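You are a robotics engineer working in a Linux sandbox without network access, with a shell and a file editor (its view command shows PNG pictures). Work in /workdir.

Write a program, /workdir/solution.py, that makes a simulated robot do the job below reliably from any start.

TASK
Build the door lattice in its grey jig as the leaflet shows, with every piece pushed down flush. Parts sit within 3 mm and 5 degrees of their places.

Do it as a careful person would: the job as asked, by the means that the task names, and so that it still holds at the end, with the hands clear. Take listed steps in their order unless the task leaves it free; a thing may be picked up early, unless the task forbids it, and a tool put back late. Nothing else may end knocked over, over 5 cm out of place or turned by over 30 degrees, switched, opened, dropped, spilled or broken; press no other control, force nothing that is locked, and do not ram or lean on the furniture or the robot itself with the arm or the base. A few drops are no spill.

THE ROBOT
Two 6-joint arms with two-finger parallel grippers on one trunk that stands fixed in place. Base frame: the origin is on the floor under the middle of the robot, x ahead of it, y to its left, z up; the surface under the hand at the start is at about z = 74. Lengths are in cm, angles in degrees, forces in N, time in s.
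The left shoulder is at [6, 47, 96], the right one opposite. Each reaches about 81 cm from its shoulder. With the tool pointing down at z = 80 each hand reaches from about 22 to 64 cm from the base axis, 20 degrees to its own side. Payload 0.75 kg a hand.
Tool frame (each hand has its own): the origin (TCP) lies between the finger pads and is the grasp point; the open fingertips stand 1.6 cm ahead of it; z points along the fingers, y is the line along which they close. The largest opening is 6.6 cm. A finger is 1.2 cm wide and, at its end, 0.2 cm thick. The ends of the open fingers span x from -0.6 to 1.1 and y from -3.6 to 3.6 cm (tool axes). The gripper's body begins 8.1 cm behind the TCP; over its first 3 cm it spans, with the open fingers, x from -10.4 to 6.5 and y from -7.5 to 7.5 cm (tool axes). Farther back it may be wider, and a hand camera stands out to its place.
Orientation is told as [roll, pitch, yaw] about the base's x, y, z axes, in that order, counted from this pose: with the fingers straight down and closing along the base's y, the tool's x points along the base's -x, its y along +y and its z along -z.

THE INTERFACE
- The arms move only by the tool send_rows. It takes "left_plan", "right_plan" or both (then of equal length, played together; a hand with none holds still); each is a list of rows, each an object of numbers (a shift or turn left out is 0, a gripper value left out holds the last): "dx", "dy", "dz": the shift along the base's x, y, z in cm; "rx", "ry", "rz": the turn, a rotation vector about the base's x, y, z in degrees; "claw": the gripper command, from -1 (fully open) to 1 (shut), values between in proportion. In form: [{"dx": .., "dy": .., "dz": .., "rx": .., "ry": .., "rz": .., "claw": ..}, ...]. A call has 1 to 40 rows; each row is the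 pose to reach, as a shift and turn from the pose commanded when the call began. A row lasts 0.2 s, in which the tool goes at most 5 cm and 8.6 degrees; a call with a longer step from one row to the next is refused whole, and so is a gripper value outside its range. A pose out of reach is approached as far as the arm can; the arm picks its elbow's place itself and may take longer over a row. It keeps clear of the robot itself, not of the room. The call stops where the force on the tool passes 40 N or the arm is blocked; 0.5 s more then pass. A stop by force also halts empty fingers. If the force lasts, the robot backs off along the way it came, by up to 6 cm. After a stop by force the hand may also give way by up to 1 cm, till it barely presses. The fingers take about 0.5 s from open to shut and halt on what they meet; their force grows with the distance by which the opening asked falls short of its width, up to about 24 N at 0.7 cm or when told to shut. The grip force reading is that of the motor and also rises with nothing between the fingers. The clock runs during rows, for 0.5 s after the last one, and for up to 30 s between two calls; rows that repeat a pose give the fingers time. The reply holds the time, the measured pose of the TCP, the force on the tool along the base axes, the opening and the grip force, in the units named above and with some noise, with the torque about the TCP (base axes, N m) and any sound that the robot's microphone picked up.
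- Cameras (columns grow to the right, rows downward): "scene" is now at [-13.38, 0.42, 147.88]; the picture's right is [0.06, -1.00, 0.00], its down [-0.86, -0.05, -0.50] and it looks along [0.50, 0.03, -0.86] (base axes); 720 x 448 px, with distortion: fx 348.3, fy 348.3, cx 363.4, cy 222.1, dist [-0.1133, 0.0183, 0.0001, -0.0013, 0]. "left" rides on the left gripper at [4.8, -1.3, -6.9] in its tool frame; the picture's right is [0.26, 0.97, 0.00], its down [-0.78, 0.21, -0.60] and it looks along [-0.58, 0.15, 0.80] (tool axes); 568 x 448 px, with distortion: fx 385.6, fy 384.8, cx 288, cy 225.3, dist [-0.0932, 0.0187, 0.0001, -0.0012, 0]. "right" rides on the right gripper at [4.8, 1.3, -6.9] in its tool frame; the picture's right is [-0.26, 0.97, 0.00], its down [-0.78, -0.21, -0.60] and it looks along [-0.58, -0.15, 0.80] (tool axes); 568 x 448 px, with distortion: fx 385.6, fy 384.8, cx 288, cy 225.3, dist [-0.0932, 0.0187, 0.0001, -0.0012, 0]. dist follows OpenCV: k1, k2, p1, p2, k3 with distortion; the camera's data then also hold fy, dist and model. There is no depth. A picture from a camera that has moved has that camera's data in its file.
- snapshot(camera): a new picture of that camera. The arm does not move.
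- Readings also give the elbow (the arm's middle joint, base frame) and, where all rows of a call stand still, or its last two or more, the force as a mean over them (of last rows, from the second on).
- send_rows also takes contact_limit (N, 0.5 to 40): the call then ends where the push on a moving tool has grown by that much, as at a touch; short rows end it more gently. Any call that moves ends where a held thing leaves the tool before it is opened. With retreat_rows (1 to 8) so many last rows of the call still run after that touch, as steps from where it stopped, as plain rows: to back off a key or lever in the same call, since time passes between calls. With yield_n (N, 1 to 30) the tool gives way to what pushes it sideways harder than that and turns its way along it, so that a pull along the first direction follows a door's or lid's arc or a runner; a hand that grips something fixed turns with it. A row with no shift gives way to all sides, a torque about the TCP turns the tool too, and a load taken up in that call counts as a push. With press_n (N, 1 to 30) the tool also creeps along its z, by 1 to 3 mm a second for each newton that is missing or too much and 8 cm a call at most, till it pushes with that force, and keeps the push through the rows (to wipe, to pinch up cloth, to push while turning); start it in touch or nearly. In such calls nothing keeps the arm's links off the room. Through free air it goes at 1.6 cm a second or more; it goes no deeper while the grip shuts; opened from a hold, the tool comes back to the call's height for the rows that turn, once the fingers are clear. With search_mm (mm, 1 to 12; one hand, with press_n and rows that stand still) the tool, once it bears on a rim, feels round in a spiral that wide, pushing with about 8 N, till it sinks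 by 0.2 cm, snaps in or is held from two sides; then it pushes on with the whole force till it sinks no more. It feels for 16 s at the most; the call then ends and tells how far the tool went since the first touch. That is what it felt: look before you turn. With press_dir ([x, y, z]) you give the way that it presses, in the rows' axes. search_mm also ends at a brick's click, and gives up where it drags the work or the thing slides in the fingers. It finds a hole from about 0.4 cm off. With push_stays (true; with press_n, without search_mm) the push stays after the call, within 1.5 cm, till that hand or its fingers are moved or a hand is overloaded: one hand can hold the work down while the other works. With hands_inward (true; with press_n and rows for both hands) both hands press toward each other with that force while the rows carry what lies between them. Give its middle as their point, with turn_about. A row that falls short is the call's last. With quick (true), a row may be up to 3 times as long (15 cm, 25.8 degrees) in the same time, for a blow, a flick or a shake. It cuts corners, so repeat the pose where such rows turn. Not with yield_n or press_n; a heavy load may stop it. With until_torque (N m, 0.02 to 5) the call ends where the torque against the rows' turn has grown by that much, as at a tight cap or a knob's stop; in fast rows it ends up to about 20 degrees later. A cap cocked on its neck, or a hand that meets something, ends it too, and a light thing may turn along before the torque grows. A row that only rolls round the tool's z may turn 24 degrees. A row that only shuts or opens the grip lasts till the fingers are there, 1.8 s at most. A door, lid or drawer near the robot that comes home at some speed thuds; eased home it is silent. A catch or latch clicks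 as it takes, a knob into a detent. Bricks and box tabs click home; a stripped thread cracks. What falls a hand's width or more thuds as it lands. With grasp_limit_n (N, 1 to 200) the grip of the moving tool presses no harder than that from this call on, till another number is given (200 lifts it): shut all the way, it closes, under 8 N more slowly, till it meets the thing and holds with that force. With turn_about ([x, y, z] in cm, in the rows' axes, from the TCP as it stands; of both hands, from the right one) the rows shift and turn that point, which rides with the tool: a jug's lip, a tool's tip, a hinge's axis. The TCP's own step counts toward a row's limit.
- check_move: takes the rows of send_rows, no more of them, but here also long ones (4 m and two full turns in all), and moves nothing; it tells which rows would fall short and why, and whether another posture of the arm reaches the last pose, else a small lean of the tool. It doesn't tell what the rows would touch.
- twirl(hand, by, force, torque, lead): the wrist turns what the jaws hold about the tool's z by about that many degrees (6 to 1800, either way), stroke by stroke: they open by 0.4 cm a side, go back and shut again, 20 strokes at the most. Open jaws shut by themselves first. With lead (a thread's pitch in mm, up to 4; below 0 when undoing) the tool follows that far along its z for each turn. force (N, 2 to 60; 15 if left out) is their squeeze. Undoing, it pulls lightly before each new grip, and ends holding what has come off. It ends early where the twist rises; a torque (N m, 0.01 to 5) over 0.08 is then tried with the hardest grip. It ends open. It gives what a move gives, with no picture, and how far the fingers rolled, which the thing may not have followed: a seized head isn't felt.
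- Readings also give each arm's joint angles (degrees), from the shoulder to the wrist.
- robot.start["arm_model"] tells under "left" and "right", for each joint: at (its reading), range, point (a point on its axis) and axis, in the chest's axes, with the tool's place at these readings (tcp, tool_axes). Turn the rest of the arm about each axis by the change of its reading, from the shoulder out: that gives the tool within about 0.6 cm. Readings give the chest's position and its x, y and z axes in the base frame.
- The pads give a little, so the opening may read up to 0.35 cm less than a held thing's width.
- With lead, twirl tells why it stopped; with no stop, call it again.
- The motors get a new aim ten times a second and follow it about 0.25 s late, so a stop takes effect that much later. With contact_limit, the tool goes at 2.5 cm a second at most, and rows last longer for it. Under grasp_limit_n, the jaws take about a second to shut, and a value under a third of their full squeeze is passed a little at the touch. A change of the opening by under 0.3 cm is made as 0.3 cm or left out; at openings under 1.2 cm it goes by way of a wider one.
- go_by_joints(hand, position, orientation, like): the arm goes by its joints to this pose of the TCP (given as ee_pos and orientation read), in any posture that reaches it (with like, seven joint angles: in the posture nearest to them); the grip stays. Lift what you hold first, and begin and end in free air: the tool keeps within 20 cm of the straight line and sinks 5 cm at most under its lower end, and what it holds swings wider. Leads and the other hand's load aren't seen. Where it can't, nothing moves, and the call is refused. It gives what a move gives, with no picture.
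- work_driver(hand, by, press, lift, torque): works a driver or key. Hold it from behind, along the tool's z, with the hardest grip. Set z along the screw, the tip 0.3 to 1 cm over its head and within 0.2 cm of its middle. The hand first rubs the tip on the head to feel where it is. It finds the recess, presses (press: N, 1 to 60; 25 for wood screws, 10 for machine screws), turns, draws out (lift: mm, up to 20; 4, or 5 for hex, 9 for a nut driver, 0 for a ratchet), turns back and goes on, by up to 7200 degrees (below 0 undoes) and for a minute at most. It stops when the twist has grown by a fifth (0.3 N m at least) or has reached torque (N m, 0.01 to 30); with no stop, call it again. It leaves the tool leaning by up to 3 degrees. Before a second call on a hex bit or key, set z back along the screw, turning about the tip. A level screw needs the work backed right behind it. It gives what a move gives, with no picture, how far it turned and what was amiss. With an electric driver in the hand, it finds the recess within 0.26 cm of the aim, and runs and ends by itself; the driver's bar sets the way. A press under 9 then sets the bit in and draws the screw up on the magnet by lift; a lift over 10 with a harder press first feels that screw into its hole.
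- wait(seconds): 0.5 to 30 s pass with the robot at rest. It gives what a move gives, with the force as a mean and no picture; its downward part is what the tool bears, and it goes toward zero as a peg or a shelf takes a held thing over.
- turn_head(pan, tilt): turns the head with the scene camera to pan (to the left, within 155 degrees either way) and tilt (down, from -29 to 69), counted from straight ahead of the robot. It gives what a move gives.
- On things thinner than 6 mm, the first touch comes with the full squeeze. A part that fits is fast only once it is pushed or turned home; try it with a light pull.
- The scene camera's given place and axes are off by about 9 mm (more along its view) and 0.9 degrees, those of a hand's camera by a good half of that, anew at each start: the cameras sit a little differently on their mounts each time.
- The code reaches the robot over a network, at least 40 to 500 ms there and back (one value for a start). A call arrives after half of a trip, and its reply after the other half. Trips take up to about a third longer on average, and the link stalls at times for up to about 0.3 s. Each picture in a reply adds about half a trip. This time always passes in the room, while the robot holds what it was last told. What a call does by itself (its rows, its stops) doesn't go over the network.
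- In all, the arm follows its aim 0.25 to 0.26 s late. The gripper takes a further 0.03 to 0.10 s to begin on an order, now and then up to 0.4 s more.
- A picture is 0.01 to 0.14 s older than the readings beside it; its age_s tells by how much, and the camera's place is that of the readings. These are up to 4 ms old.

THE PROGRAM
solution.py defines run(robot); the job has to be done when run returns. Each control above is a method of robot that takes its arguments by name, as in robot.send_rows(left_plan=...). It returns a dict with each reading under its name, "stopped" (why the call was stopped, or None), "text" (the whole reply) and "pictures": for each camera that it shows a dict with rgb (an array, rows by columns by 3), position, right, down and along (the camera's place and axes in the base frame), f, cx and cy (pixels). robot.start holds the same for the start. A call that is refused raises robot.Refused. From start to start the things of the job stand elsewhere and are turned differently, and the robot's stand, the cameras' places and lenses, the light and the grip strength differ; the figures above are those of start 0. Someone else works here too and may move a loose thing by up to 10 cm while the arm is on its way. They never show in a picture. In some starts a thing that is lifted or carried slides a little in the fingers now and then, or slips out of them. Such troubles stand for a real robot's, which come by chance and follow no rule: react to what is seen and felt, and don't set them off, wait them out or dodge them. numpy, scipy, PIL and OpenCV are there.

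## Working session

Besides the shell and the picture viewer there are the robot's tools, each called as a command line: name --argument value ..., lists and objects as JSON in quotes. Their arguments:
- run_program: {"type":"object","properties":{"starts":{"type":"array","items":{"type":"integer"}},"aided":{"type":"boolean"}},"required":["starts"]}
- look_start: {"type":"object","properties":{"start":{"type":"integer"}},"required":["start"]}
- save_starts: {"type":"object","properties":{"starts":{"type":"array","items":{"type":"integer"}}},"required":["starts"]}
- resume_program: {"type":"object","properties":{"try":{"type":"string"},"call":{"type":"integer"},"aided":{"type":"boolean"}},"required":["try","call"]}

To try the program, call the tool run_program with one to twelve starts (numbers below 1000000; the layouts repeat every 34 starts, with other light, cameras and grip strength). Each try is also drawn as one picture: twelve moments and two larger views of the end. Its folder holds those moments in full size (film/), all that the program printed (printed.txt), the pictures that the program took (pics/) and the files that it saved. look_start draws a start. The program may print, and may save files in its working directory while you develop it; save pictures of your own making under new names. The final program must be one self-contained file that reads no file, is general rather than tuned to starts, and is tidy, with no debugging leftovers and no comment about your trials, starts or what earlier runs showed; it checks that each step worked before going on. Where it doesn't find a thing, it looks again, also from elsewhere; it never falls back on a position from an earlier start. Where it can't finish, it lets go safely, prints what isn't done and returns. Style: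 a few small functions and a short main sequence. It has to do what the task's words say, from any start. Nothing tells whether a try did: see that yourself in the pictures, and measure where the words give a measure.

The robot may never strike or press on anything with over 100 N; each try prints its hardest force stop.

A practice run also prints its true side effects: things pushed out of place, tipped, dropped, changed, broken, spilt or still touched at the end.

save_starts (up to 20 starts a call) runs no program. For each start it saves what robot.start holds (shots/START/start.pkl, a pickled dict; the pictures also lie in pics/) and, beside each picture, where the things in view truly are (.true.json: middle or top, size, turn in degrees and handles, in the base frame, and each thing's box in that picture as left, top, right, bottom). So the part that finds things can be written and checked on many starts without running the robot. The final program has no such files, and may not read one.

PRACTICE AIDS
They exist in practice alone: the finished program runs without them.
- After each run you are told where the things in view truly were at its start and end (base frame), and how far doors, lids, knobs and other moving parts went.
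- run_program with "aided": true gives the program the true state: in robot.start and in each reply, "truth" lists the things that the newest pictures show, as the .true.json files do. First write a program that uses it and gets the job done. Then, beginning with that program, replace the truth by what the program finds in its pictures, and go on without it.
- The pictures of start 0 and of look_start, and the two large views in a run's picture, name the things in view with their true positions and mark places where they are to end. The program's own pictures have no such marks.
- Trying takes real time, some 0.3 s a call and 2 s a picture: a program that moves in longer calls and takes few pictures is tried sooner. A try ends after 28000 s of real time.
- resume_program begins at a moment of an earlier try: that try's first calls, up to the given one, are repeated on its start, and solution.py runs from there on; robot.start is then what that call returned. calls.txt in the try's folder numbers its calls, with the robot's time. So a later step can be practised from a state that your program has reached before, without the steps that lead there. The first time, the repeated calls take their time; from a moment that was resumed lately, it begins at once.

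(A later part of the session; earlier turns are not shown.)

run_program --starts '[73,109,83]'

```text
start 73: the program ran to its end; ended at 126 s after 72 calls; force stops 1, the hardest at 40 N; side effects: none; picture: runs/054_start73/film.png
truly, at the start (base frame, cm): 
truly, at the end (base frame, cm): 
lean 34 [ 21.05 -48.97   0.29] [-1.27 -0.23  0.19]
settled [66.79 34.64] d [0.84 0.45] z 1.07 [-10.2, 2.1]
0.7 [67.1  35.34] d [0.71 0.01] z 0.79 [-0.8, 3.3]
0.4 [67.41 35.29] d [ 0.72 -0.1 ] z 0.50 [-3.7, 3.8]
0.1 [67.74 35.22] d [ 0.49 -0.22] z 0.53 [-7.3, 4.6]
-0.2 [68.07 35.13] d [0.05 0.14] z 0.54 [-15.5, 5.9]
-0.5 [68.41 34.85] d [-0.26  0.76] z 0.45 [-15.5, 7.1]
-0.8 [68.75 34.19] d [-0.58  1.15] z 0.75 [-13.7, 6.4]
-1.1 [69.11 34.06] d [-0.92  0.75] z 1.05 [-9.5, 8.3]
the right arm was stopped [67.98 34.84] d [0. 0.] z 1.29 [1.8, 1.3]
settled [66.57 34.92] d [0.56 1.38] z 1.02 [-17.8, 3.0]
one go [69.22 34.02] d [-1.18  0.97] z 1.13 [-33.7, 9.6]
rest [69.22 34.02] d [-1.15  0.88] z 1.15 [-33.0, 10.3]
settled [66.73 34.72] d [1.21 0.03] z 0.94 [-18.5, 2.0]
one go [69.22 34.66] d [-1.23  1.03] z 0.67 [-37.1, 10.6]
rest [69.22 34.66] d [-1.22  0.95] z 0.70 [-36.4, 10.2]

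start 109: the program ran to its end; ended at 142 s after 72 calls; force stops 0; side effects: none; picture: runs/054_start109/film.png
truly, at the start (base frame, cm): 
truly, at the end (base frame, cm): 
lean 34 [ 19.8  -48.97   0.29] [1.61 0.04 0.34]
settled [66.56 35.65] d [0.55 0.49] z 1.23 [-3.0, 3.8]
0.7 [67.06 34.84] d [0.61 1.7 ] z 0.38 [9.2, -0.8]
0.4 [67.37 34.79] d [0.28 1.83] z 0.38 [-6.3, 2.3]
0.1 [67.7  34.73] d [0.58 1.29] z 0.04 [-16.8, 2.3]
-0.2 [68.02 34.65] d [0.38 1.3 ] z -0.04 [-10.1, 3.7]
-0.5 [68.36 34.56] d [0.81 0.57] z -0.35 [2.1, 1.6]
-0.8 [68.7 35.2] d [0.92 0.02] z -1.00 [-1.8, 2.2]
-1.1 [69.05 35.08] d [0.54 0.42] z -1.04 [1.2, 3.3]
-1.4 [69.41 34.2 ] d [0.4  1.38] z -1.36 [-17.7, 3.7]
settled [67.   34.72] d [1.04 0.63] z 0.62 [7.4, 0.7]
one go [69.17 34.29] d [ 1.31 -0.34] z -1.25 [-5.3, 2.8]
rest [69.17 34.29] d [ 1.3  -0.27] z -1.25 [-1.8, 1.4]
settled [66.75 34.88] d [0.65 0.88] z 1.13 [-18.4, 3.0]
one go [69.17 34.29] d [0.63 0.99] z -1.07 [-12.8, 2.2]
rest [69.17 34.29] d [0.65 0.99] z -1.09 [-5.3, 2.3]

start 83: the program ran to its end; ended at 118 s after 68 calls; force stops 0; side effects: none; picture: runs/054_start83/film.png
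truly, at the start (base frame, cm): 
truly, at the end (base frame, cm): 
lean 34 [ 19.6  -48.97   0.29] [-1.23 -0.38  0.49]
settled [66.91 34.88] d [0.37 1.51] z 1.09 [-11.7, 2.9]
0.7 [67.19 34.8 ] d [0.44 1.61] z 0.61 [-19.1, 3.0]
0.4 [67.51 34.74] d [1.06 0.31] z 0.29 [-13.0, 2.4]
0.1 [66.14 35.41] d [ 2.35 -0.14] z 0.32 [6.5, -3.3]
-0.2 [68.16 35.33] d [0.48 0.39] z -0.04 [3.1, 2.4]
-0.5 [68.5  34.49] d [0.41 0.93] z -0.12 [-9.7, 2.4]
-0.8 [68.85 34.38] d [ 1.14 -0.38] z -0.52 [-5.6, 2.1]
-1.1 [67.51 35.  ] d [ 2.47 -0.92] z -0.57 [14.5, -2.7]
-1.4 [67.03 36.59] d [2.37 0.77] z -1.68 [15.5, -5.4]
settled [66.88 34.84] d [0.69 0.84] z 1.02 [-16.9, 2.9]
one go [69.32 34.21] d [0.82 0.39] z -0.99 [-5.0, 2.7]
rest [69.32 34.21] d [0.86 0.37] z -1.00 [-2.2, 2.8]
settled [66.64 36.06] d [0.62 0.55] z 0.90 [-8.1, 2.2]
one go [69.32 34.21] d [0.8  0.26] z -0.93 [-6.0, 2.5]
rest [69.32 34.21] d [0.86 0.17] z -0.94 [-6.3, 2.9]
```

```bash
cd /workdir && wc -l src/*.py && cat src/10_geom.py src/30_arm.py
```

```text
  278 src/10_geom.py
  288 src/20_vision.py
  236 src/30_arm.py
   64 src/40_survey.py
  145 src/50_holds.py
  154 src/60_bench.py
  452 src/70_moves.py
   76 src/80_main.py
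 1693 total
"""Builds the door lattice in its jig.

The program fits the edges of the kit's known shapes to its pictures. From the jig, each arm first learns where
its hand truly is. Then each piece, in the leaflet's order, is looked at, carried, felt into its joints and pushed
down, till the pictures show it flush. A piece that has been moved or has fallen is sought and taken up again.

Lengths are in cm and angles in degrees. Poses are 4 x 4 matrices in the jig's frame: its origin
is the middle of the jig at the height of the rim, x points away from the robot and y to its left.
"""
from contextlib import suppress
from functools import partial
from itertools import islice, product

import cv2
import numpy as np
from scipy.optimize import least_squares
from scipy.spatial.transform import Rotation

inv, norm = np.linalg.inv, np.linalg.norm


class Trouble(Exception):
    """A step did not work out."""


# ------------------------------------------------------------------------------------ poses

def pose(x=0.0, y=0.0, z=0.0, rx=0.0, ry=0.0, rz=0.0):
    """A shift and a turn, the turn given as a rotation vector."""
    T = np.eye(4)
    T[:3, :3] = cv2.Rodrigues(np.radians([rx, ry, rz]).astype(float))[0]
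    T[:3, 3] = x, y, z
    return T


def frame(axes, origin):
    T = np.eye(4)
    T[:3, :3] = Rotation.from_matrix(axes).as_matrix()
    T[:3, 3] = origin
    return T


def six(T):
    """The six numbers from which pose() makes T."""
    return np.r_[T[:3, 3], Rotation.from_matrix(T[:3, :3]).as_rotvec(degrees=True)]


def change(A, B):
    """The shift and the turn from A to B, along the outer axes."""
    return np.r_[B[:3, 3] - A[:3, 3], six(B @ inv(A))[3:]]


def changed(A, step):
    B = pose(0, 0, 0, *step[3:]) @ A
    B[:3, 3] = A[:3, 3] + step[:3]
    return B


def carry(T, points):
    return np.asarray(points, float) @ T[:3, :3].T + T[:3, 3]


def raised(T, height):
    return pose(z=height) @ T


def unit(v):
    return v / np.maximum(norm(v, axis=-1, keepdims=True), 1e-9)


def heading(v):
    return np.degrees(np.arctan2(v[1], v[0]))


# ------------------------------------------------------------------------------------ shapes

COLOUR = {'jig': (205, 216, 220), 'mat': (98, 122, 155), 'tray': (205, 178, 137),
          'dark': (138, 102, 84), 'light': (255, 238, 202), 'strip': (222, 150, 100),
          'ring': (175, 75, 62), 'robot': (20, 20, 20)}
HEIGHT = 1.6
FLOOR, TABLE, GROOVE = -0.9, -2.1, -1.8
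INNER, OUTER, CELL = 3.3, 10.2, 6.6
WIDTH = {'dark': 1.2, 'light': 0.6, 'strip': 0.5, 'ring': 5.0}
LENGTH = {'dark': 23.6, 'light': 23.6, 'strip': 8.37, 'ring': 5.0}
PLAY, RING_FLATS = 0.04, 5.92
TIP = np.array([0.34, 0.0, 1.57])


def ring_of(outline, z):
    return np.c_[outline, np.full(len(outline), z)]


def oblong(x0, x1, y0, y1):
    return np.array([[x0, y0], [x1, y0], [x1, y1], [x0, y1]], float)


def prism(outline, z0, z1, turn=0):
    return carry(pose(rz=turn), [ring_of(outline, z0), ring_of(outline, z1)])


def box(x0, x1, y0, y1, z0, z1, turn=0):
    return prism(oblong(x0, x1, y0, y1), z0, z1, turn)


class Shape:
    """Convex blocks of one colour, each given by the corners of its two end faces."""

    def __init__(self, kind, blocks):
        self.kind, self.colour = kind, np.array(COLOUR[kind], float)
        self.blocks = blocks
        self.planes, edges = [], []
        for low, high in blocks:
            low_next, high_next = np.roll(low, -1, 0), np.roll(high, -1, 0)
            ends = [np.cross(face[1] - face[0], face[2] - face[1]) for face in (low, high)]
            normals = unit(np.r_[np.cross(high_next - low, high - low_next), ends])
            points = np.r_[(low + high_next) / 2, low[:1], high[:1]]
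            normals *= np.sign(((points - np.r_[low, high].mean(0)) * normals).sum(1))[:, None]
            self.planes.append((normals, (normals * points).sum(1)))
            edges += [*zip(low, low_next), *zip(high, high_next), *zip(low, high)]
        self.edges = np.array(edges)

    def moved(self, T):
        return Shape(self.kind, [carry(T, block) for block in self.blocks])


def lap_cuts():
    """Where the laps of a bar, and the pockets of the jig, begin and end."""
    half = [OUTER + 0.6 + PLAY, OUTER - 0.6 - PLAY, INNER + 0.3 + PLAY, INNER - 0.3 - PLAY]
    return [-c for c in half] + half[::-1]


def jig_shape():
    cuts = lap_cuts()
    blocks = [box(-13.2, 13.2, -13.2, 13.2, TABLE, FLOOR)]
    for turn in (0, 90, 180, 270):
        blocks += [box(11.86, 13.2, -13.2, 13.2, TABLE, 0, turn),
                   box(cuts[7], 13.2, cuts[7], 13.2, TABLE, 0, turn)]
        blocks += [box(10.88, 12, cuts[i], cuts[i + 1], FLOOR, 0, turn) for i in (1, 3, 5)]
    return Shape('jig', blocks)


def lap_level(laps_up):
    return (-HEIGHT / 2, 0) if laps_up else (0, HEIGHT / 2)


def bar_shape(kind, laps_up):
    w, end = WIDTH[kind] / 2, LENGTH[kind] / 2
    cuts = [-end, *lap_cuts(), end]
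    return Shape(kind, [box(-end, end, -w, w, *lap_level(laps_up))] +
                 [box(cuts[i], cuts[i + 1], -w, w, *lap_level(not laps_up)) for i in range(0, 10, 2)])


def strip_shape(laps_up):
    w, end = WIDTH['strip'] / 2, LENGTH['strip'] / 2
    half = [[w + PLAY, -w], [end - w, -w], [end, 0], [end - w, w], [w + PLAY, w]]
    return Shape('strip', [box(-w - PLAY, w + PLAY, -w, w, *lap_level(laps_up))] +
                 [prism(half, -HEIGHT / 2, HEIGHT / 2, turn) for turn in (0, 180)])


def ring_shape(out=WIDTH['ring'] / 2, wall=0.6):
    cut, hole = RING_FLATS / 2 ** 0.5 - out, out - wall
    mitre = (cut + out) / 2
    side = [[hole, -hole], [mitre, -mitre], [out, -cut], [out, cut], [mitre, mitre], [hole, hole]]
    return Shape('ring', [prism(side, -HEIGHT / 2, HEIGHT / 2, turn) for turn in (0, 90, 180, 270)])


def finger_blocks(margin=0.0):
    """The finger on the tool's +y side, as it stands when shut: its point, its middle and its root."""
    grow = margin * np.array([-1, 1, -1, 1])
    tip, neck, waist, root = (ring_of(oblong(*np.array(sides) + grow), z) for *sides, z in (
        (-0.14, 0.84, -0.01, 0.165, 1.53 + margin), (-1.3, 1.43, 0.32, 1.65, -1.5),
        (-2.0, 2.3, 0.42, 2.4, -2.6), (-3.0, 2.85, 0.55, 2.8, -4.0)))
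    tip[1:3] += 0.029 * (tip - neck)[1:3]
    return [(tip, neck), (neck, waist), (waist, root), box(-3.0, 2.85, 0.55, 2.8, -8, -4.0)]


TRAYS = [(-13.2, 12.2, 16.03, 43.43), (-12.77, 9.37, -29.5, -16.47)]
BENCH = [(jig_shape(), np.eye(4)),
         (Shape('tray', [box(*tray, TABLE, -1.4) for tray in TRAYS]), np.eye(4)),
         (Shape('mat', [box(-200, 200, -200, 200, TABLE - 1, TABLE)]), np.eye(4))]
FINGER_POINT, FINGER_SHADE = Shape('robot', finger_blocks()[:1]), Shape('robot', finger_blocks(0.06))
FINGER_ROOT = Shape('robot', FINGER_SHADE.blocks[1:])
PALM = Shape('robot', [box(-2.7, 2.7, -7.7, 7.7, -11.3, -8), box(-3, 3, -3, 3, -23, -11),
                       box(-10.6, -3, -2.5, 2.5, -16.5, -10.3), box(2.7, 6.7, -2.5, 2.5, -9.3, -5.9)])


class Piece:
    """A piece of the lattice, where it is and where it belongs. Its x runs along it, its origin is its middle."""

    def __init__(self, name, kind, laps_up, at, lost=False):
        self.name, self.kind, self.laps_up = name, kind, laps_up
        self.at, self.lost, self.place = at, lost, None
        self.strayed, self.tried = False, []
        self.width, self.length = WIDTH[kind], LENGTH[kind]
        self.is_bar, self.is_ring = kind in ('dark', 'light'), kind == 'ring'
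        self.is_lower_bar, self.is_upper_bar = self.is_bar and laps_up, self.is_bar and not laps_up
        self.shape = (ring_shape() if self.is_ring else
                      bar_shape(kind, laps_up) if self.is_bar else strip_shape(laps_up))
        self.turns = [pose(rz=turn) for turn in range(0, 360, 90 if self.is_ring else 180)]
        self.ends = np.array([carry(turn, (self.length / 2, 0, 0)) for turn in self.turns])
        side = (np.linspace((2.2, -1.6, 0), (2.2, 1.6, 0), 4) if self.is_ring else
                np.linspace((0.06, 0, 0), (0.47, 0, 0), 7) * self.length)
        self.core = np.concatenate([carry(turn, side) for turn in self.turns])

    def alike(self, at):
        """The poses in which it looks the same as in this one."""
        return [at @ turn for turn in self.turns]

    def aligned(self):
        """Where it is, told with its x as near as can be to that of its place."""
        return max(self.alike(self.at), key=lambda at: at[:3, 0] @ self.place[:3, 0])

    def roll(self):
        """The turn about its length that brings the side which is now up to where its top is; to lean is to lie."""
        return max((0,) if self.is_ring else (0, 90, -90, 180),
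                   key=lambda roll: (self.at @ pose(rx=roll))[2, 2] + 0.4 * (roll % 180 > 0))

    def untwisted(self):
        """Its pose without the roll that closing fingers take out."""
        return self.at if self.is_ring else self.at @ pose(rx=-heading((self.at @ pose(rx=self.roll()))[2, 2:0:-1]))

    def section(self, roll):
        """Its width and height when it lies with such a roll."""
        return (HEIGHT, self.width) if roll % 180 else (self.width, HEIGHT)

    def thickness(self, at=None):
        """Its height as it now lies, or in another pose."""
        return np.abs((self.at if at is None else at)[2, 1:3]) @ (0 if self.is_ring else self.width, HEIGHT)

    def misfit(self):
        """How far its ends stray sideways from their places, and how high each stands above its place."""
        misses = carry(self.aligned(), self.ends) - carry(self.place, self.ends)
        return norm(misses[:, :2], axis=1).max() if self.at[2, 2] > 0.85 else np.inf, misses[:, 2]

    def spread(self, along, aside, up):
        """Doubts about its pose, from those about the place of its ends."""
        pitch, yaw = np.degrees([up, aside]) / (self.length / 2)
        return np.array([along, aside, up, pitch if self.is_ring else min(10 * up, 3), pitch, yaw])

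    def is_flush(self, within=0.17):
        stray, heights = self.misfit()
        return stray < 0.3 and heights.max() < within

    def has_entered(self):
        """Whether it has found its joints, so that a push would send it home."""
        stray, heights = self.misfit()
        if not self.is_bar:
            return stray < 0.17 and heights.mean() < 1.45
        if self.is_lower_bar:
            return stray < 0.25 and heights.max() < 0.5
        return stray < 0.2 and heights.mean() < 1.45 and abs(self.at[2, 1]) < 0.15

    def may_bind(self):
        """Whether it reaches down into the lattice, which is light and may come up with it."""
        lowest = carry(self.at, self.ends)[:, 2].min() - self.thickness() / 2
        return np.abs(self.at[:2, 3]).max() < 12 and lowest < 0.4 and not self.is_lower_bar


def kit():
    """The bars and strips, each in its groove, and the rings, which have yet to be found."""
    z = GROOVE + HEIGHT / 2
    bars = [Piece(f'bar {i + 1}', 'dark' if i % 4 in (0, 3) else 'light', i < 4, pose(-0.5, y, z))
            for i, y in enumerate((17.5, 21.03, 24.3, 27.83, 31.62, 35.15, 38.42, 41.96))]
    strips = [Piece(f'strip {i + 1}', 'strip', i < 4, pose(-7.7 if i < 4 else 4.3, -17.6 - 3.595 * (i % 4), z))
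              for i in range(8)]
    pieces = bars + strips + [Piece(f'ring {i + 1}', 'ring', True, pose(0, -35, z), lost=True) for i in range(4)]
    for piece, place in zip(pieces, leaflet()):
        piece.place = place
    return pieces


def leaflet():
    """The places in the leaflet's order: lower bars, upper bars, lower strips, upper strips, rings."""
    z, lines = FLOOR + HEIGHT / 2, (OUTER, INNER, -INNER, -OUTER)
    corners = [(x, y) for x in (CELL, -CELL) for y in (CELL, -CELL)]
    return ([pose(x, 0, z, rz=90) for x in lines] + [pose(0, y, z) for y in lines] +
            [pose(x, y, z, rz=heading((x, y)) + turn) for turn in (0, 90) for x, y in corners] +
            [pose(x, y, z, rz=45) for x, y in ((CELL, 0), (0, CELL), (0, -CELL), (-CELL, 0))])


# ------------------------------------------------------------------------------------ the arms

DOWN = np.diag([-1.0, 1.0, -1.0, 1.0])
UPPER_ARM, FOREARM, HAND = (5.955, 0, 30), 30.0, 19.98
FULL_OPENING = 6.6
ROW_KEYS = ('dx', 'dy', 'dz', 'rx', 'ry', 'rz')
MODEL_SPREAD = np.r_[[2.5] * 6, 0.03, 0.15, [0.5] * 2, [2.0] * 3, 0.15, 0.15, [0.08] * 3, [0.4] * 3]
SOFTNESS = np.array([0.18, 0.18, 0.18, 0.87, 0.57, 2.0])
LOWEST_AIM, HIGHEST_AIM = [-174, -100, 13, -174, 4, -174], [174, 69.9, 176, 174, 125, 174]


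def hand_pose(tip, yaw=0.0, lean=0.0, cross=0.0):
    """The tool with its fingertips at tip, turned by yaw, leaning ahead by lean and to its left by cross."""
    return pose(*tip, rz=yaw) @ pose(rx=cross) @ pose(ry=-lean) @ DOWN @ pose(*-TIP)


def links(q):
    """Elbow, wrist and tool, seen from the shoulder, for the six joint angles."""
    elbow = pose(rz=q[0]) @ pose(ry=q[1]) @ pose(*UPPER_ARM, ry=q[2])
    wrist = elbow @ pose(z=FOREARM, rz=q[3])
    return elbow, wrist, wrist @ pose(ry=q[4]) @ pose(z=HAND, rz=q[5])


def joint_angles(tool):
    """The joint angles for a tool pose seen from the shoulder; the arm is stretched if it is too far."""
    wrist = tool[:3, 3] - HAND * tool[:3, 2]
    upper, crank = norm(UPPER_ARM), np.arctan2(UPPER_ARM[0], UPPER_ARM[2])
    bend = np.arccos(np.clip((wrist @ wrist - upper ** 2 - FOREARM ** 2) / (2 * upper * FOREARM), -1, 1))
    tilt = np.arctan2(norm(wrist[:2]), wrist[2]) - np.arctan2(FOREARM * np.sin(bend), upper + FOREARM * np.cos(bend))
    waist, shoulder, elbow = heading(wrist), np.degrees(tilt - crank), np.degrees(bend + crank)
    M = inv(pose(rz=waist) @ pose(ry=shoulder + elbow)) @ tool
    return np.array([waist, shoulder, elbow, heading(M[:2, 2]), np.degrees(np.arccos(np.clip(M[2, 2], -1, 1))),
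                     heading((-M[2, 0], M[2, 1]))])


def slack(q):
    """How many degrees the arm stays inside the range in which it moves well."""
    return min(70 - q[1], (q[2] - 18) / 2, 165 - q[2], 120 - abs(q[3]), (q[4] - 12) / 2, 120 - q[4], 168 - abs(q[5]))


def sag(q, softness):
    """How far shoulder, elbow and wrist give under the arm's own weight."""
    elbow, wrist, tool = links(q)
    hand = tool[:3, 3] - 9 * tool[:3, 2]
    out = pose(rz=q[0])[:3, 0]
    weight = np.cross(hand - wrist[:3, 3], (0, 0, -0.07))
    loads = (0.14 * wrist[:3, 3] @ out - 8, 0.11 * (wrist - elbow)[:3, 3] @ out - 3.3,
             weight @ wrist[:3, 2], weight @ wrist[:3, 1])
    return np.r_[0, softness * loads, 0]


def droop_and_friction(q):
    """How far each joint hangs from its aim, and how much farther friction holds it back."""
    load = sag(q, np.ones(4))
    return ([0, 1.467, 0.615, 0.03, -0.05, -0.05] + load * [0, 0.166, 0.132, 0.87, 0.565, 0],
            [0.28, 0.83, 0.37, 0.12, 0.06, 0.23] + load * [0, 0.052, 0, 0, 0.2, 0])


def fingers(tool, opening, finger=FINGER_SHADE):
    return [(finger, tool @ pose(y=opening / 2)), (finger, tool @ pose(y=-opening / 2) @ np.diag([1, -1, 1, 1]))]


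class Arm:
    """One arm. Its joint readings are off, so it learns from its camera where its hand truly is."""

    def __init__(self, robot, side):
        self.robot, self.side, self.sign = robot, side, 1 if side == 'left' else -1
        start = robot.start
        self.shoulder = np.add(start['chest position'], start['arm_model'][side]['point'][1]).round()
        self.note(start)
        self.aim, self.strain, self.stopped = self.q.copy(), np.zeros(6), False
        self.given_camera = inv(self.read_tool(self.q)) @ View(start['pictures'][side]).read
        self.camera = self.given_camera
        self.jig, self.model, self.sightings = np.eye(4), np.zeros(len(MODEL_SPREAD)), []

    def note(self, reply):
        axes = Rotation.from_euler('xyz', reply[f'{self.side}_orientation'], degrees=True).as_matrix()
        self.q = joint_angles(frame(axes, reply[f'{self.side}_ee_pos'] - self.shoulder) @ DOWN)
        self.opening, self.posture = reply[f'{self.side}_grip_width'], list(reply[f'{self.side}_joint angles'])

    def read_tool(self, q):
        return pose(*self.shoulder) @ links(q)[2]

    def mount(self, model):
        """The shoulder in the jig's frame."""
        return inv(self.jig) @ pose(*self.shoulder + model[10:13], *model[13:15])

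    def tool(self, q=None, model=None):
        """Where the tool truly is, now or at other joint readings."""
        q, model = self.q if q is None else q, self.model if model is None else model
        return self.mount(model) @ links(q + model[:6] + sag(q, model[6:10]))[2] @ pose(*model[15:])

    def joints(self, tool):
        """The joint readings at which the tool truly has this pose."""
        q = joint_angles(inv(self.mount(self.model)) @ tool @ inv(pose(*self.model[15:]))) - self.model[:6]
        return q - sag(q, self.model[6:10])

    def tip(self):
        return carry(self.tool(), TIP)

    def learn(self, view):
        """Fits the arm's errors to all that its camera has seen, this view included."""
        def residuals(model):
            return np.concatenate([change(self.tool(q, model), tool) / ([0.03] * 3 + [0.08] * 3)
                                   for q, tool in self.sightings] + [model / MODEL_SPREAD])

        self.sightings.append((self.q, view.at @ inv(self.camera)))
        fit = least_squares(residuals, self.model, loss='soft_l1', f_scale=2, x_scale=MODEL_SPREAD, max_nfev=12)
        self.model = fit.x

    def snapshot(self):
        """A new picture of the hand's camera, placed where the arm believes it is."""
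        view = View(self.robot.snapshot(camera=self.side)['pictures'][self.side])
        view.at = self.tool() @ self.camera
        view.shades = fingers(self.tool(), self.opening)
        return view

    def order(self, control, **arguments):
        try:
            reply = getattr(self.robot, control)(**arguments)
        except self.robot.Refused as refusal:
            raise Trouble(f'the {self.side} arm refused: {refusal}')
        self.note(reply)
        return reply

    def send(self, aims, opening=None, **options):
        """Plays rows of joint aims and notes where the arm got to."""
        rows = [self.aim]
        for aim in np.clip(aims, LOWEST_AIM, HIGHEST_AIM):
            step = change(self.read_tool(rows[-1]), self.read_tool(aim))
            rows += list(np.linspace(rows[-1], aim, int(max(norm(step[:3]) / 4, norm(step[3:]) / 7.5)) + 2)[1:])
        for first in range(1, len(rows), 40):
            start, batch = self.read_tool(self.aim), rows[first:first + 40]
            plan = [dict(zip(ROW_KEYS, change(start, self.read_tool(q)).tolist())) for q in batch]
            if opening is not None:
                plan[0]['claw'] = float(np.clip(1 - 2 * opening / FULL_OPENING, -1, 1))
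            reply = self.order('send_rows', **{f'{self.side}_plan': plan}, **options)
            self.aim = batch[-1]
            if reply['stopped'] or 'out of reach' in reply['text']:
                self.aim, self.strain, self.stopped = self.q, np.zeros(6), True
                raise Trouble(f'the {self.side} arm was stopped')

    def jump(self, tool):
        """Goes by the joints through free air; after it the aim is known exactly."""
        q = self.joints(tool)
        goal = self.read_tool(q)
        angles = Rotation.from_matrix((goal @ DOWN)[:3, :3]).as_euler('xyz', degrees=True)
        self.order('go_by_joints', hand=self.side, position=goal[:3, 3].tolist(), orientation=angles.tolist(),
                   like=self.posture)
        self.aim, self.strain, self.stopped = q, np.zeros(6), False

    def recover(self):
        """After a stop, lifts the hand and makes sure of its aim again."""
        if self.stopped:
            self.move(self.above(7), pace=1)
            self.jump(self.tool())

    def inward(self, tool):
        return unit((self.mount(self.model) - tool)[:3, 3] * [1, 1, 0])

    def in_reach(self, tool):
        """The pose, drawn toward the shoulder as far as it must be."""
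        inward = self.inward(tool)
        for _ in range(80):
            q = self.joints(tool)
            if q[1] < 70.2 and q[2] > 16:
                break
            tool = pose(*0.2 * inward) @ tool
        return tool

    def path(self, start, goal, pace, rows=1):
        """Joint readings along a straight way of the fingertips, at about pace cm a row; the wrist rolls as it can."""
        first, last = self.joints(start)[5], self.joints(goal)[5]
        start, goal = start @ pose(*TIP, rz=-first), goal @ pose(*TIP, rz=-last)
        step = change(start, goal)
        turn = norm(step[3:] + (last - first) * start[:3, 2])
        count = int(np.ceil(max(norm(step[:3]) / pace, turn / min(6, 4 * pace), rows)))
        return [self.joints(self.in_reach(changed(start, step * k) @ pose(rz=first + (last - first) * k) @ pose(*-TIP)))
                for k in np.arange(1, count + 1) / count]

    def led(self, way, forces=(0, 0, 0)):
        """Aims that run ahead of the joint readings in a way by as much as friction holds each joint back.

        With forces (N), they run farther ahead, so that the fingertips come to push like that."""
        droop, friction = droop_and_friction(self.q)
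        aims, last = [], self.q
        lead = np.clip((self.aim - self.strain + droop - last) / friction, -1, 1)
        for q, self.strain in zip(way, np.broadcast_to(forces, (len(way), 3)) @ self.levers(way[-1]).T * SOFTNESS):
            droop, friction = droop_and_friction(q)
            lead, last = np.clip(lead + (q - last) / 0.04, -1, 1), q
            aims.append(q + lead * friction - droop + self.strain)
        return aims

    def levers(self, q):
        """The torque on each joint for a force of 1 N at the fingertips, along each axis."""
        tips = [carry(self.tool(q + step), TIP) for step in np.r_[np.zeros((1, 6)), np.eye(6)] * np.degrees(0.001)]
        return 10 * (tips[1:] - tips[0])

    def move(self, *tools, pace=2.0, opening=None):
        """Moves through these poses, to within some millimetres."""
        way, start = [], self.tool()
        for tool in tools:
            way += self.path(start, tool, pace)
            start = tool
        self.send(self.led(way), opening)

    def above(self, level):
        """The tool straight above where it is, with its fingertips at least at a level."""
        return raised(self.tool(), max(level - self.tip()[2], 0))

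    def grip(self, opening, rows=3, **options):
        self.send([self.aim] * rows, opening, **options)

    def settle(self, tool, within, tries=4):
        """Comes down on a pose in free air, and sets the fingertips right to within so much along the tool's axes.

        Gives the shift by which the arm has to aim off for that."""
        shift = np.zeros(3)
        for _ in range(tries):
            self.move(pose(*shift) @ raised(tool, 0.3), pose(*shift) @ tool, pace=0.15)
            miss = self.tip() - carry(tool, TIP)
            print('      settle', miss)  # DEBUG
            if norm(miss @ tool[:3, :3] / within * [1, 1, 0.7]) < 1:
                break
            shift -= 0.5 * miss
        return shift

    def rest(self):
        """Takes the strain off the joints, so that they do not creep."""
        self.send([self.aim] * 2)

    def body(self):
        """The hand, as it hides things from the other cameras."""
        return fingers(self.tool(), self.opening) + [(PALM, self.tool())]
```

```bash
cd /workdir && cat src/50_holds.py src/60_bench.py
```

```text
# ------------------------------------------------------------------------------------ ways to hold

CARRY_LEVEL, DECK_EDGE = 3.0, 22.8
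HAND_CORNERS = [(6.5, 0, -5.7), (0, 7.7, -8), (0, -7.7, -8), (-10.4, 0, -10.3)]
FINGER_RIMS = [np.r_[ring, (ring[::2] + ring[1::2]) / 2] for ring in finger_blocks()[0]]
FINGER_POINTS = np.linspace(*FINGER_RIMS, 6).reshape(-1, 3)


class Hold:
    """A way to hold a piece: the tool's pose in the piece's frame, and the width between the pads."""

    def __init__(self, roll, tip, yaw, lean, span, gap, cost):
        self.roll, self.side = roll, pose(rx=roll)
        self.tool = self.side @ raised(hand_pose(tip, yaw, lean), 0.48 * np.sin(np.radians(lean)))
        self.span, self.gap, self.is_tight, self.cost = span, gap, gap < 0.6, cost + (lean / 25) ** 2
        self.in_lap, self.key = yaw % 180 == 90 and tip[0] > 0, (roll, *np.round(tip[:2], 1).tolist(), yaw, lean)


def holds(piece, roll):
    """Holds from the side that the roll turns up; those from the top lie on the piece's +x half.

    They go across the piece; or, with a finger in an upturned lap, along it, so that the hand may lean across."""
    strip, (width, height) = piece.kind == 'strip', piece.section(roll)
    level = max(height / 2 - 1.05, 0.05 - height / 2)
    spots = [1.0 * piece.laps_up, 1.4, 2.0, 2.7] if strip else [0, 1.5, 5.2, 6.7, 8.0]
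    for lean in (0, 10, 20, 25, 30, 34, 38, 41, 44):
        ahead = 0.45 * np.cos(np.radians(lean)) * min(lean / 20, 1)
        for way in (1, -1):
            if piece.is_ring:
                for back in (0, 0.7, 1.3):
                    yield Hold(roll, (0, -way * back, level), 90 * way, lean, width, 1.4, back)
                yield Hold(roll, (0, 0, level), 45 * way, lean, RING_FLATS, 0.68, 8)
                continue
            for x in [sign * x for x in spots[1:] for sign in (1, -1)] if roll else spots:
                yield Hold(roll, (x, 0, level), 90 - 90 * way, lean, width, 1.2, abs(x) / (3 if strip else 6))
            if piece.laps_up and not roll:
                start, end = (width / 2 + PLAY if strip else lap_cuts()[-1]), piece.length / 2
                tip = (start + end) / 2, way * ahead, 0.1
                yield Hold(0, tip, 90 * way, lean, end - start, 0.5 if strip else 0.7, 10)


def askew(piece, along=0.0, aside=0.0, up=0.0, swing=0.0, tilt=0.0):
    """A pose close to a place. Its far end may swing aside and tilt up by some more cm."""
    end = pose(piece.length / 2)
    pitch, yaw = np.degrees([tilt / piece.length, -swing / piece.length])
    return pose(along, aside, up) @ end @ pose(ry=pitch, rz=yaw) @ inv(end)


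def room(arm, tool):
    """How far inside its range the arm is at a pose; below zero if its hand is too near the bench or the robot."""
    corners = carry(tool, HAND_CORNERS)
    for (x, y, z), (ahead, _, _) in zip(corners, carry(arm.jig, corners)):
        ground = 0.7 if max(abs(x), abs(y)) < 15.5 else -0.2 if x > -15.5 else TABLE + HEIGHT
        if z < ground + 0.25 or z < 8 and ahead < DECK_EDGE - 0.6 * max(z, 0):
            return -1
    return slack(arm.joints(tool))


def effort(arm, tool):
    """How awkward a pose is for an arm."""
    least = room(arm, tool)
    if least <= 0:
        return np.inf
    stretched = least < 6 and room(arm, pose(*-0.5 * arm.inward(tool)) @ tool) < 0
    return 4 / (least + 1) + 2 * stretched + abs(arm.joints(tool)[5]) / 150


def inside(things, points, margin=0.0):
    """Which of the points lie in any of the things."""
    found = np.zeros(len(points), bool)
    for shape, at in things:
        local = carry(inv(at), points)
        for normals, offsets in shape.planes:
            found |= (local @ normals.T < offsets + margin).all(1)
    return found


def clashes(things, tool, opening, margin=0.0):
    """Whether the fingers would be in something."""
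    points = np.concatenate([carry(at, FINGER_POINTS - (0, 0, 0.15)) for _, at in fingers(tool, opening)])
    return inside(things, points, margin).any()


class Leg:
    """One trip of a piece in one hand; turn tells which of its like ends or sides is held."""

    def __init__(self, cost=np.inf, arm=None, hold=None, turn=None, goal=None):
        self.cost, self.arm, self.hold, self.turn, self.goal = cost, arm, hold, turn, goal


def best_leg(arms, piece, roll, source, goals, things=()):
    """The cheapest arm and hold that reach a piece both at the source and at one of the goals."""
    best = Leg()
    for hold in sorted(holds(piece, roll), key=lambda hold: hold.cost):
        for arm in arms if hold.cost < best.cost else ():
            last, k = min((effort(arm, raised(goal, 0.8) @ hold.tool), k) for k, goal in enumerate(goals))
            for turn in piece.turns[:1 if roll else None] if hold.cost + last < best.cost else ():
                grasp = source @ turn @ hold.tool
                cost = hold.cost + last + effort(arm, grasp) + 0.3 * piece.tried.count((arm.side, hold.key))
                if cost < best.cost and not clashes(things, grasp, hold.span + hold.gap):
                    best = Leg(cost, arm, hold, turn, goals[k])
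    return best


def stopovers(piece, roll, yaws):
    """Poses on the free mat in front of the jig, which both arms reach."""
    return [pose(-20 + piece.is_bar, 0, TABLE + piece.section(roll)[1] / 2, rz=yaw) @ pose(rx=-roll)
            for yaw in yaws if yaw % 180 == 90 or not piece.is_bar]


def onward_legs(bench, arms, piece, roll, source, things):
    """The best trip of a piece straight to its place, and those by way of the mat."""
    if roll:
        return [best_leg(arms, piece, roll, source, stopovers(piece, roll, (0, 90, 180, 270)), things)]
    legs = [best_leg(arms, piece, 0, source, piece.alike(piece.place), things)]
    for stop in stopovers(piece, 0, (90, 0, 45, 135)) if legs[0].cost > 7 else ():
        legs.append(best_leg(arms, piece, 0, source, piece.alike(stop), things))
        legs[-1].cost += 3 + best_leg(bench.arms, piece, 0, stop, piece.alike(piece.place)).cost
    return legs


def next_roll(roll):
    return 0 if roll % 180 else 90


def meeting_legs(bench, piece, roll):
    """For each arm, the best trip that shows the other hand the next side of a fallen piece."""
    legs = []
    for arm in bench.arms:
        yaw = 0 if (roll - next_roll(roll)) * arm.sign < 0 else 180
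        meeting = pose(-19, 0, CARRY_LEVEL, rx=45 * arm.sign) @ pose(rz=yaw) @ pose(rx=-next_roll(roll))
        legs.append(best_leg([arm], piece, roll, piece.untwisted(), [meeting], bench.things(piece)))
    return legs


def cheapest(piece, legs):
    """The best of some legs, or None if none of them will do."""
    leg = min(legs, key=lambda leg: leg.cost)
    if leg.cost == np.inf:
        return None
    piece.tried.append((leg.arm.side, leg.hold.key))
    print(piece.name, leg.arm.side, leg.hold.key, leg.goal[:3, 3], round(leg.cost, 1))  # DEBUG
    return leg


# ------------------------------------------------------------------------------------ the bench

SURE = 0.77
LOOKOUTS = [(14, -33), (-18, -28), (0, -35), (0, 0), (-20, 0), (0, -18), (0, 26), (-20, 24), (-5, -48)]


class Bench:
    """The two arms and what they know of the pieces."""

    def __init__(self, robot):
        self.robot, self.pieces = robot, kit()
        self.arms = [Arm(robot, 'left'), Arm(robot, 'right')]

    def things(self, but=None):
        return BENCH + [(piece.shape, piece.at) for piece in self.pieces if piece is not but and not piece.lost]

    def other(self, arm):
        return self.arms[arm is self.arms[0]]

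    def park(self, arm):
        """Takes a hand out of the way."""
        rest = hand_pose((-20, 36 * arm.sign, 18), -20 * arm.sign)
        arm.recover()
        if norm(change(arm.tool(), rest)[:3]) > 3:
            arm.move(arm.above(8), rest, pace=3)

    def clear(self):
        """Lets go of whatever the hands may hold, and takes them away."""
        for arm in sorted(self.arms, key=lambda arm: arm.tip()[2]):
            for _ in range(3):
                with suppress(Trouble):
                    arm.grip(min(arm.opening + 0.6, FULL_OPENING))
                    self.park(arm)
                    break

    def survey(self):
        """Finds the jig, and lets each arm learn its way about it."""
        for arm in self.arms:
            arm.jump(hand_pose((36, 38 * arm.sign, 96), -20 * arm.sign))
        for pan, tilt in ((0, 48), (-6, 42), (6, 54), (0, 36)):
            self.robot.turn_head(pan=pan, tilt=tilt)
            jig = find_jig(View(self.robot.snapshot(camera='scene')['pictures']['scene']), self.things())
            if jig is not None:
                break
        else:
            raise Trouble('the jig does not show')
        for arm in self.arms:
            arm.jig = jig
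        for arm in self.arms:
            calibrate(arm, self.things())
            self.park(arm)

    def watch(self, arm, point, distance=30, across=None):
        """Turns a free hand's camera on a point; if a direction is given, so that it does not look along it."""
        way = (point - arm.mount(arm.model)[:3, 3]) * [1, 1, 0]
        if across is not None:
            angle = (heading(way) - heading(across) + 90) % 180 - 90
            way = carry(pose(rz=np.copysign(max(35 - abs(angle), 0), angle)), way)
        back, height = norm(way) - np.clip(norm(way) - 0.83 * distance, 24, 56), 8 + 0.28 * distance
        tool = hand_pose((0, 0, 0), 0, np.clip(heading((height, back)) - 36, -20, 30))
        tool = pose(rz=heading(way) - heading((tool @ arm.camera)[:3, 2])) @ tool
        tool = pose(*point - back * unit(way) + (0, 0, height) - (tool @ arm.camera)[:3, 3]) @ tool
        if norm(change(arm.tool(), tool)[:3]) > 1.5 or arm.opening < 6:
            if arm.tip()[2] < 3:
                arm.move(arm.above(4), pace=1)
            arm.move(arm.above(5), tool, pace=3, opening=FULL_OPENING)

    def look(self, arm, piece):
        """A picture from a hand, with its camera placed by the other things that are known."""
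        arm.rest()
        view = arm.snapshot()
        shades = view.shades + self.other(arm).body()
        view.shades = shades + [(piece.shape, piece.at)]
        first = view.at  # DEBUG
        fit_camera(view, self.things(piece), (0.04,) * 3 + (0.1,) * 3, (3, 2))
        print('    look', arm.side, six(inv(first) @ view.at))  # DEBUG
        view.shades = shades
        return view

    def views(self, piece, point, distance=30):
        """Pictures of a point from both hands."""
        for arm in sorted(self.arms, key=lambda arm: norm(arm.tip() - point)):
            self.watch(arm, point, distance)
        return [self.look(arm, piece) for arm in self.arms]

    def could_lie(self, piece, at):
        """Whether the piece, in this pose, would rest on something and not be buried in the jig or another piece."""
        things, core = self.things(piece), carry(at, piece.core)
        buried = (inside(things[:1], core - (0, 0, piece.thickness(at) / 2 - 0.3), -0.1).any() or
                  inside(things[len(BENCH):], core, 0.1).mean() > 0.5)
        return inside(things, core - (0, 0, 0.4), 0.75).any() and not buried

    def measure(self, piece, views, guesses, spread, least=SURE):
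        """Looks for the piece near some guessed poses; gives the share of its edges that show, or 0 if too few do."""
        at, share = locate(views, self.things(piece), piece.shape, guesses, spread, partial(self.could_lie, piece))
        print('    measure', piece.name, round(share, 2), six(inv(guesses[0]) @ at), six(at))  # DEBUG
        keep(piece.name, views, self.things(piece) + [(piece.shape, at)])  # DEBUG
        if share <= least:
            return 0
        piece.at = at
        return share

    def confirm(self, piece, arm):
        """Makes sure, from close by, that the piece still lies where it did."""
        self.park(self.other(arm))
        self.watch(arm, piece.at[:3, 3], 24 if piece.is_bar else 18)
        guesses = [piece.at @ pose(rx=roll) for roll in ((0, 180) if piece.strayed and not piece.is_ring else (0,))]
        least = 0.45 if piece.strayed else 0.7
        piece.lost = not self.measure(piece, [self.look(arm, piece)], guesses, piece.spread(0.3, 0.2, 0.02), least)
        piece.strayed = False
        return not piece.lost

    def inspect(self, piece):
        """Sees how the piece sits in its place."""
        views = self.views(piece, piece.place[:3, 3])
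        guesses = [raised(piece.place, height) for height in (0, 0.45, 0.9, 1.35)] + [piece.at]
        piece.lost = not (self.measure(piece, views, guesses, piece.spread(0.2, 0.1, 0.35)) or
                          self.measure(piece, views, guesses, piece.spread(0.6, 0.5, 0.5)))
        if not piece.lost and piece.is_flush():
            piece.at = raised(piece.place, max(piece.misfit()[1].mean(), 0))

    def seek(self, piece, x, y):
        """Seeks the piece's colour around a point; gives the views, and the poses in which it may lie there."""
        for _ in range(2):
            views = self.views(piece, np.array([x, y, -0.5]))
            maps = [evidence(view, self.things(piece), piece.kind) for view in views]
            at, score = search_colour(views, maps, piece.core, pose(x, y, -0.5), np.array([8, 8, 1, 3, 4, 60]))
            print('    seek', piece.name, round(x, 1), round(y, 1), round(score, 2), six(at))  # DEBUG
            if score < 0.4:
                return views, []
            if norm(at[:2, 3] - (x, y)) < 5:
                break
            x, y = at[:2, 3]
        spots = [at] if self.could_lie(piece, at) else [at] + [view.slid(at, TABLE + 0.4) for view in views]
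        rolls = (0,) if piece.is_ring else range(0, 360, 90 if piece.is_bar else 45)
        return views, [spot @ pose(along, rx=roll)
                       for spot, roll, along in product(spots, rolls, (-1.5, 0, 1.5) if piece.is_bar else (0,))]

    def find(self, piece):
        """Looks for a piece where it was last known to be, then around there, then all over the mat."""
        last, spread = piece.at[:2, 3], piece.spread(0.6, 0.5, 0.5)
        below = pose(*last, -0.9, rz=heading(piece.at[:2, 0]))
        best = self.measure(piece, self.views(piece, below[:3, 3]), [below, piece.at], spread, 0.65)
        for x, y in [last, *LOOKOUTS] if best < SURE else ():
            views, guesses = self.seek(piece, x, y)
            if guesses:
                best = self.measure(piece, views, guesses, spread + (0, 0, 0, 6, 0, 0), best or 0.55) or best
            if best:
                break
        piece.lost, piece.strayed = not best, True
        if piece.lost:
            raise Trouble(f'{piece.name} is nowhere to be seen')
```

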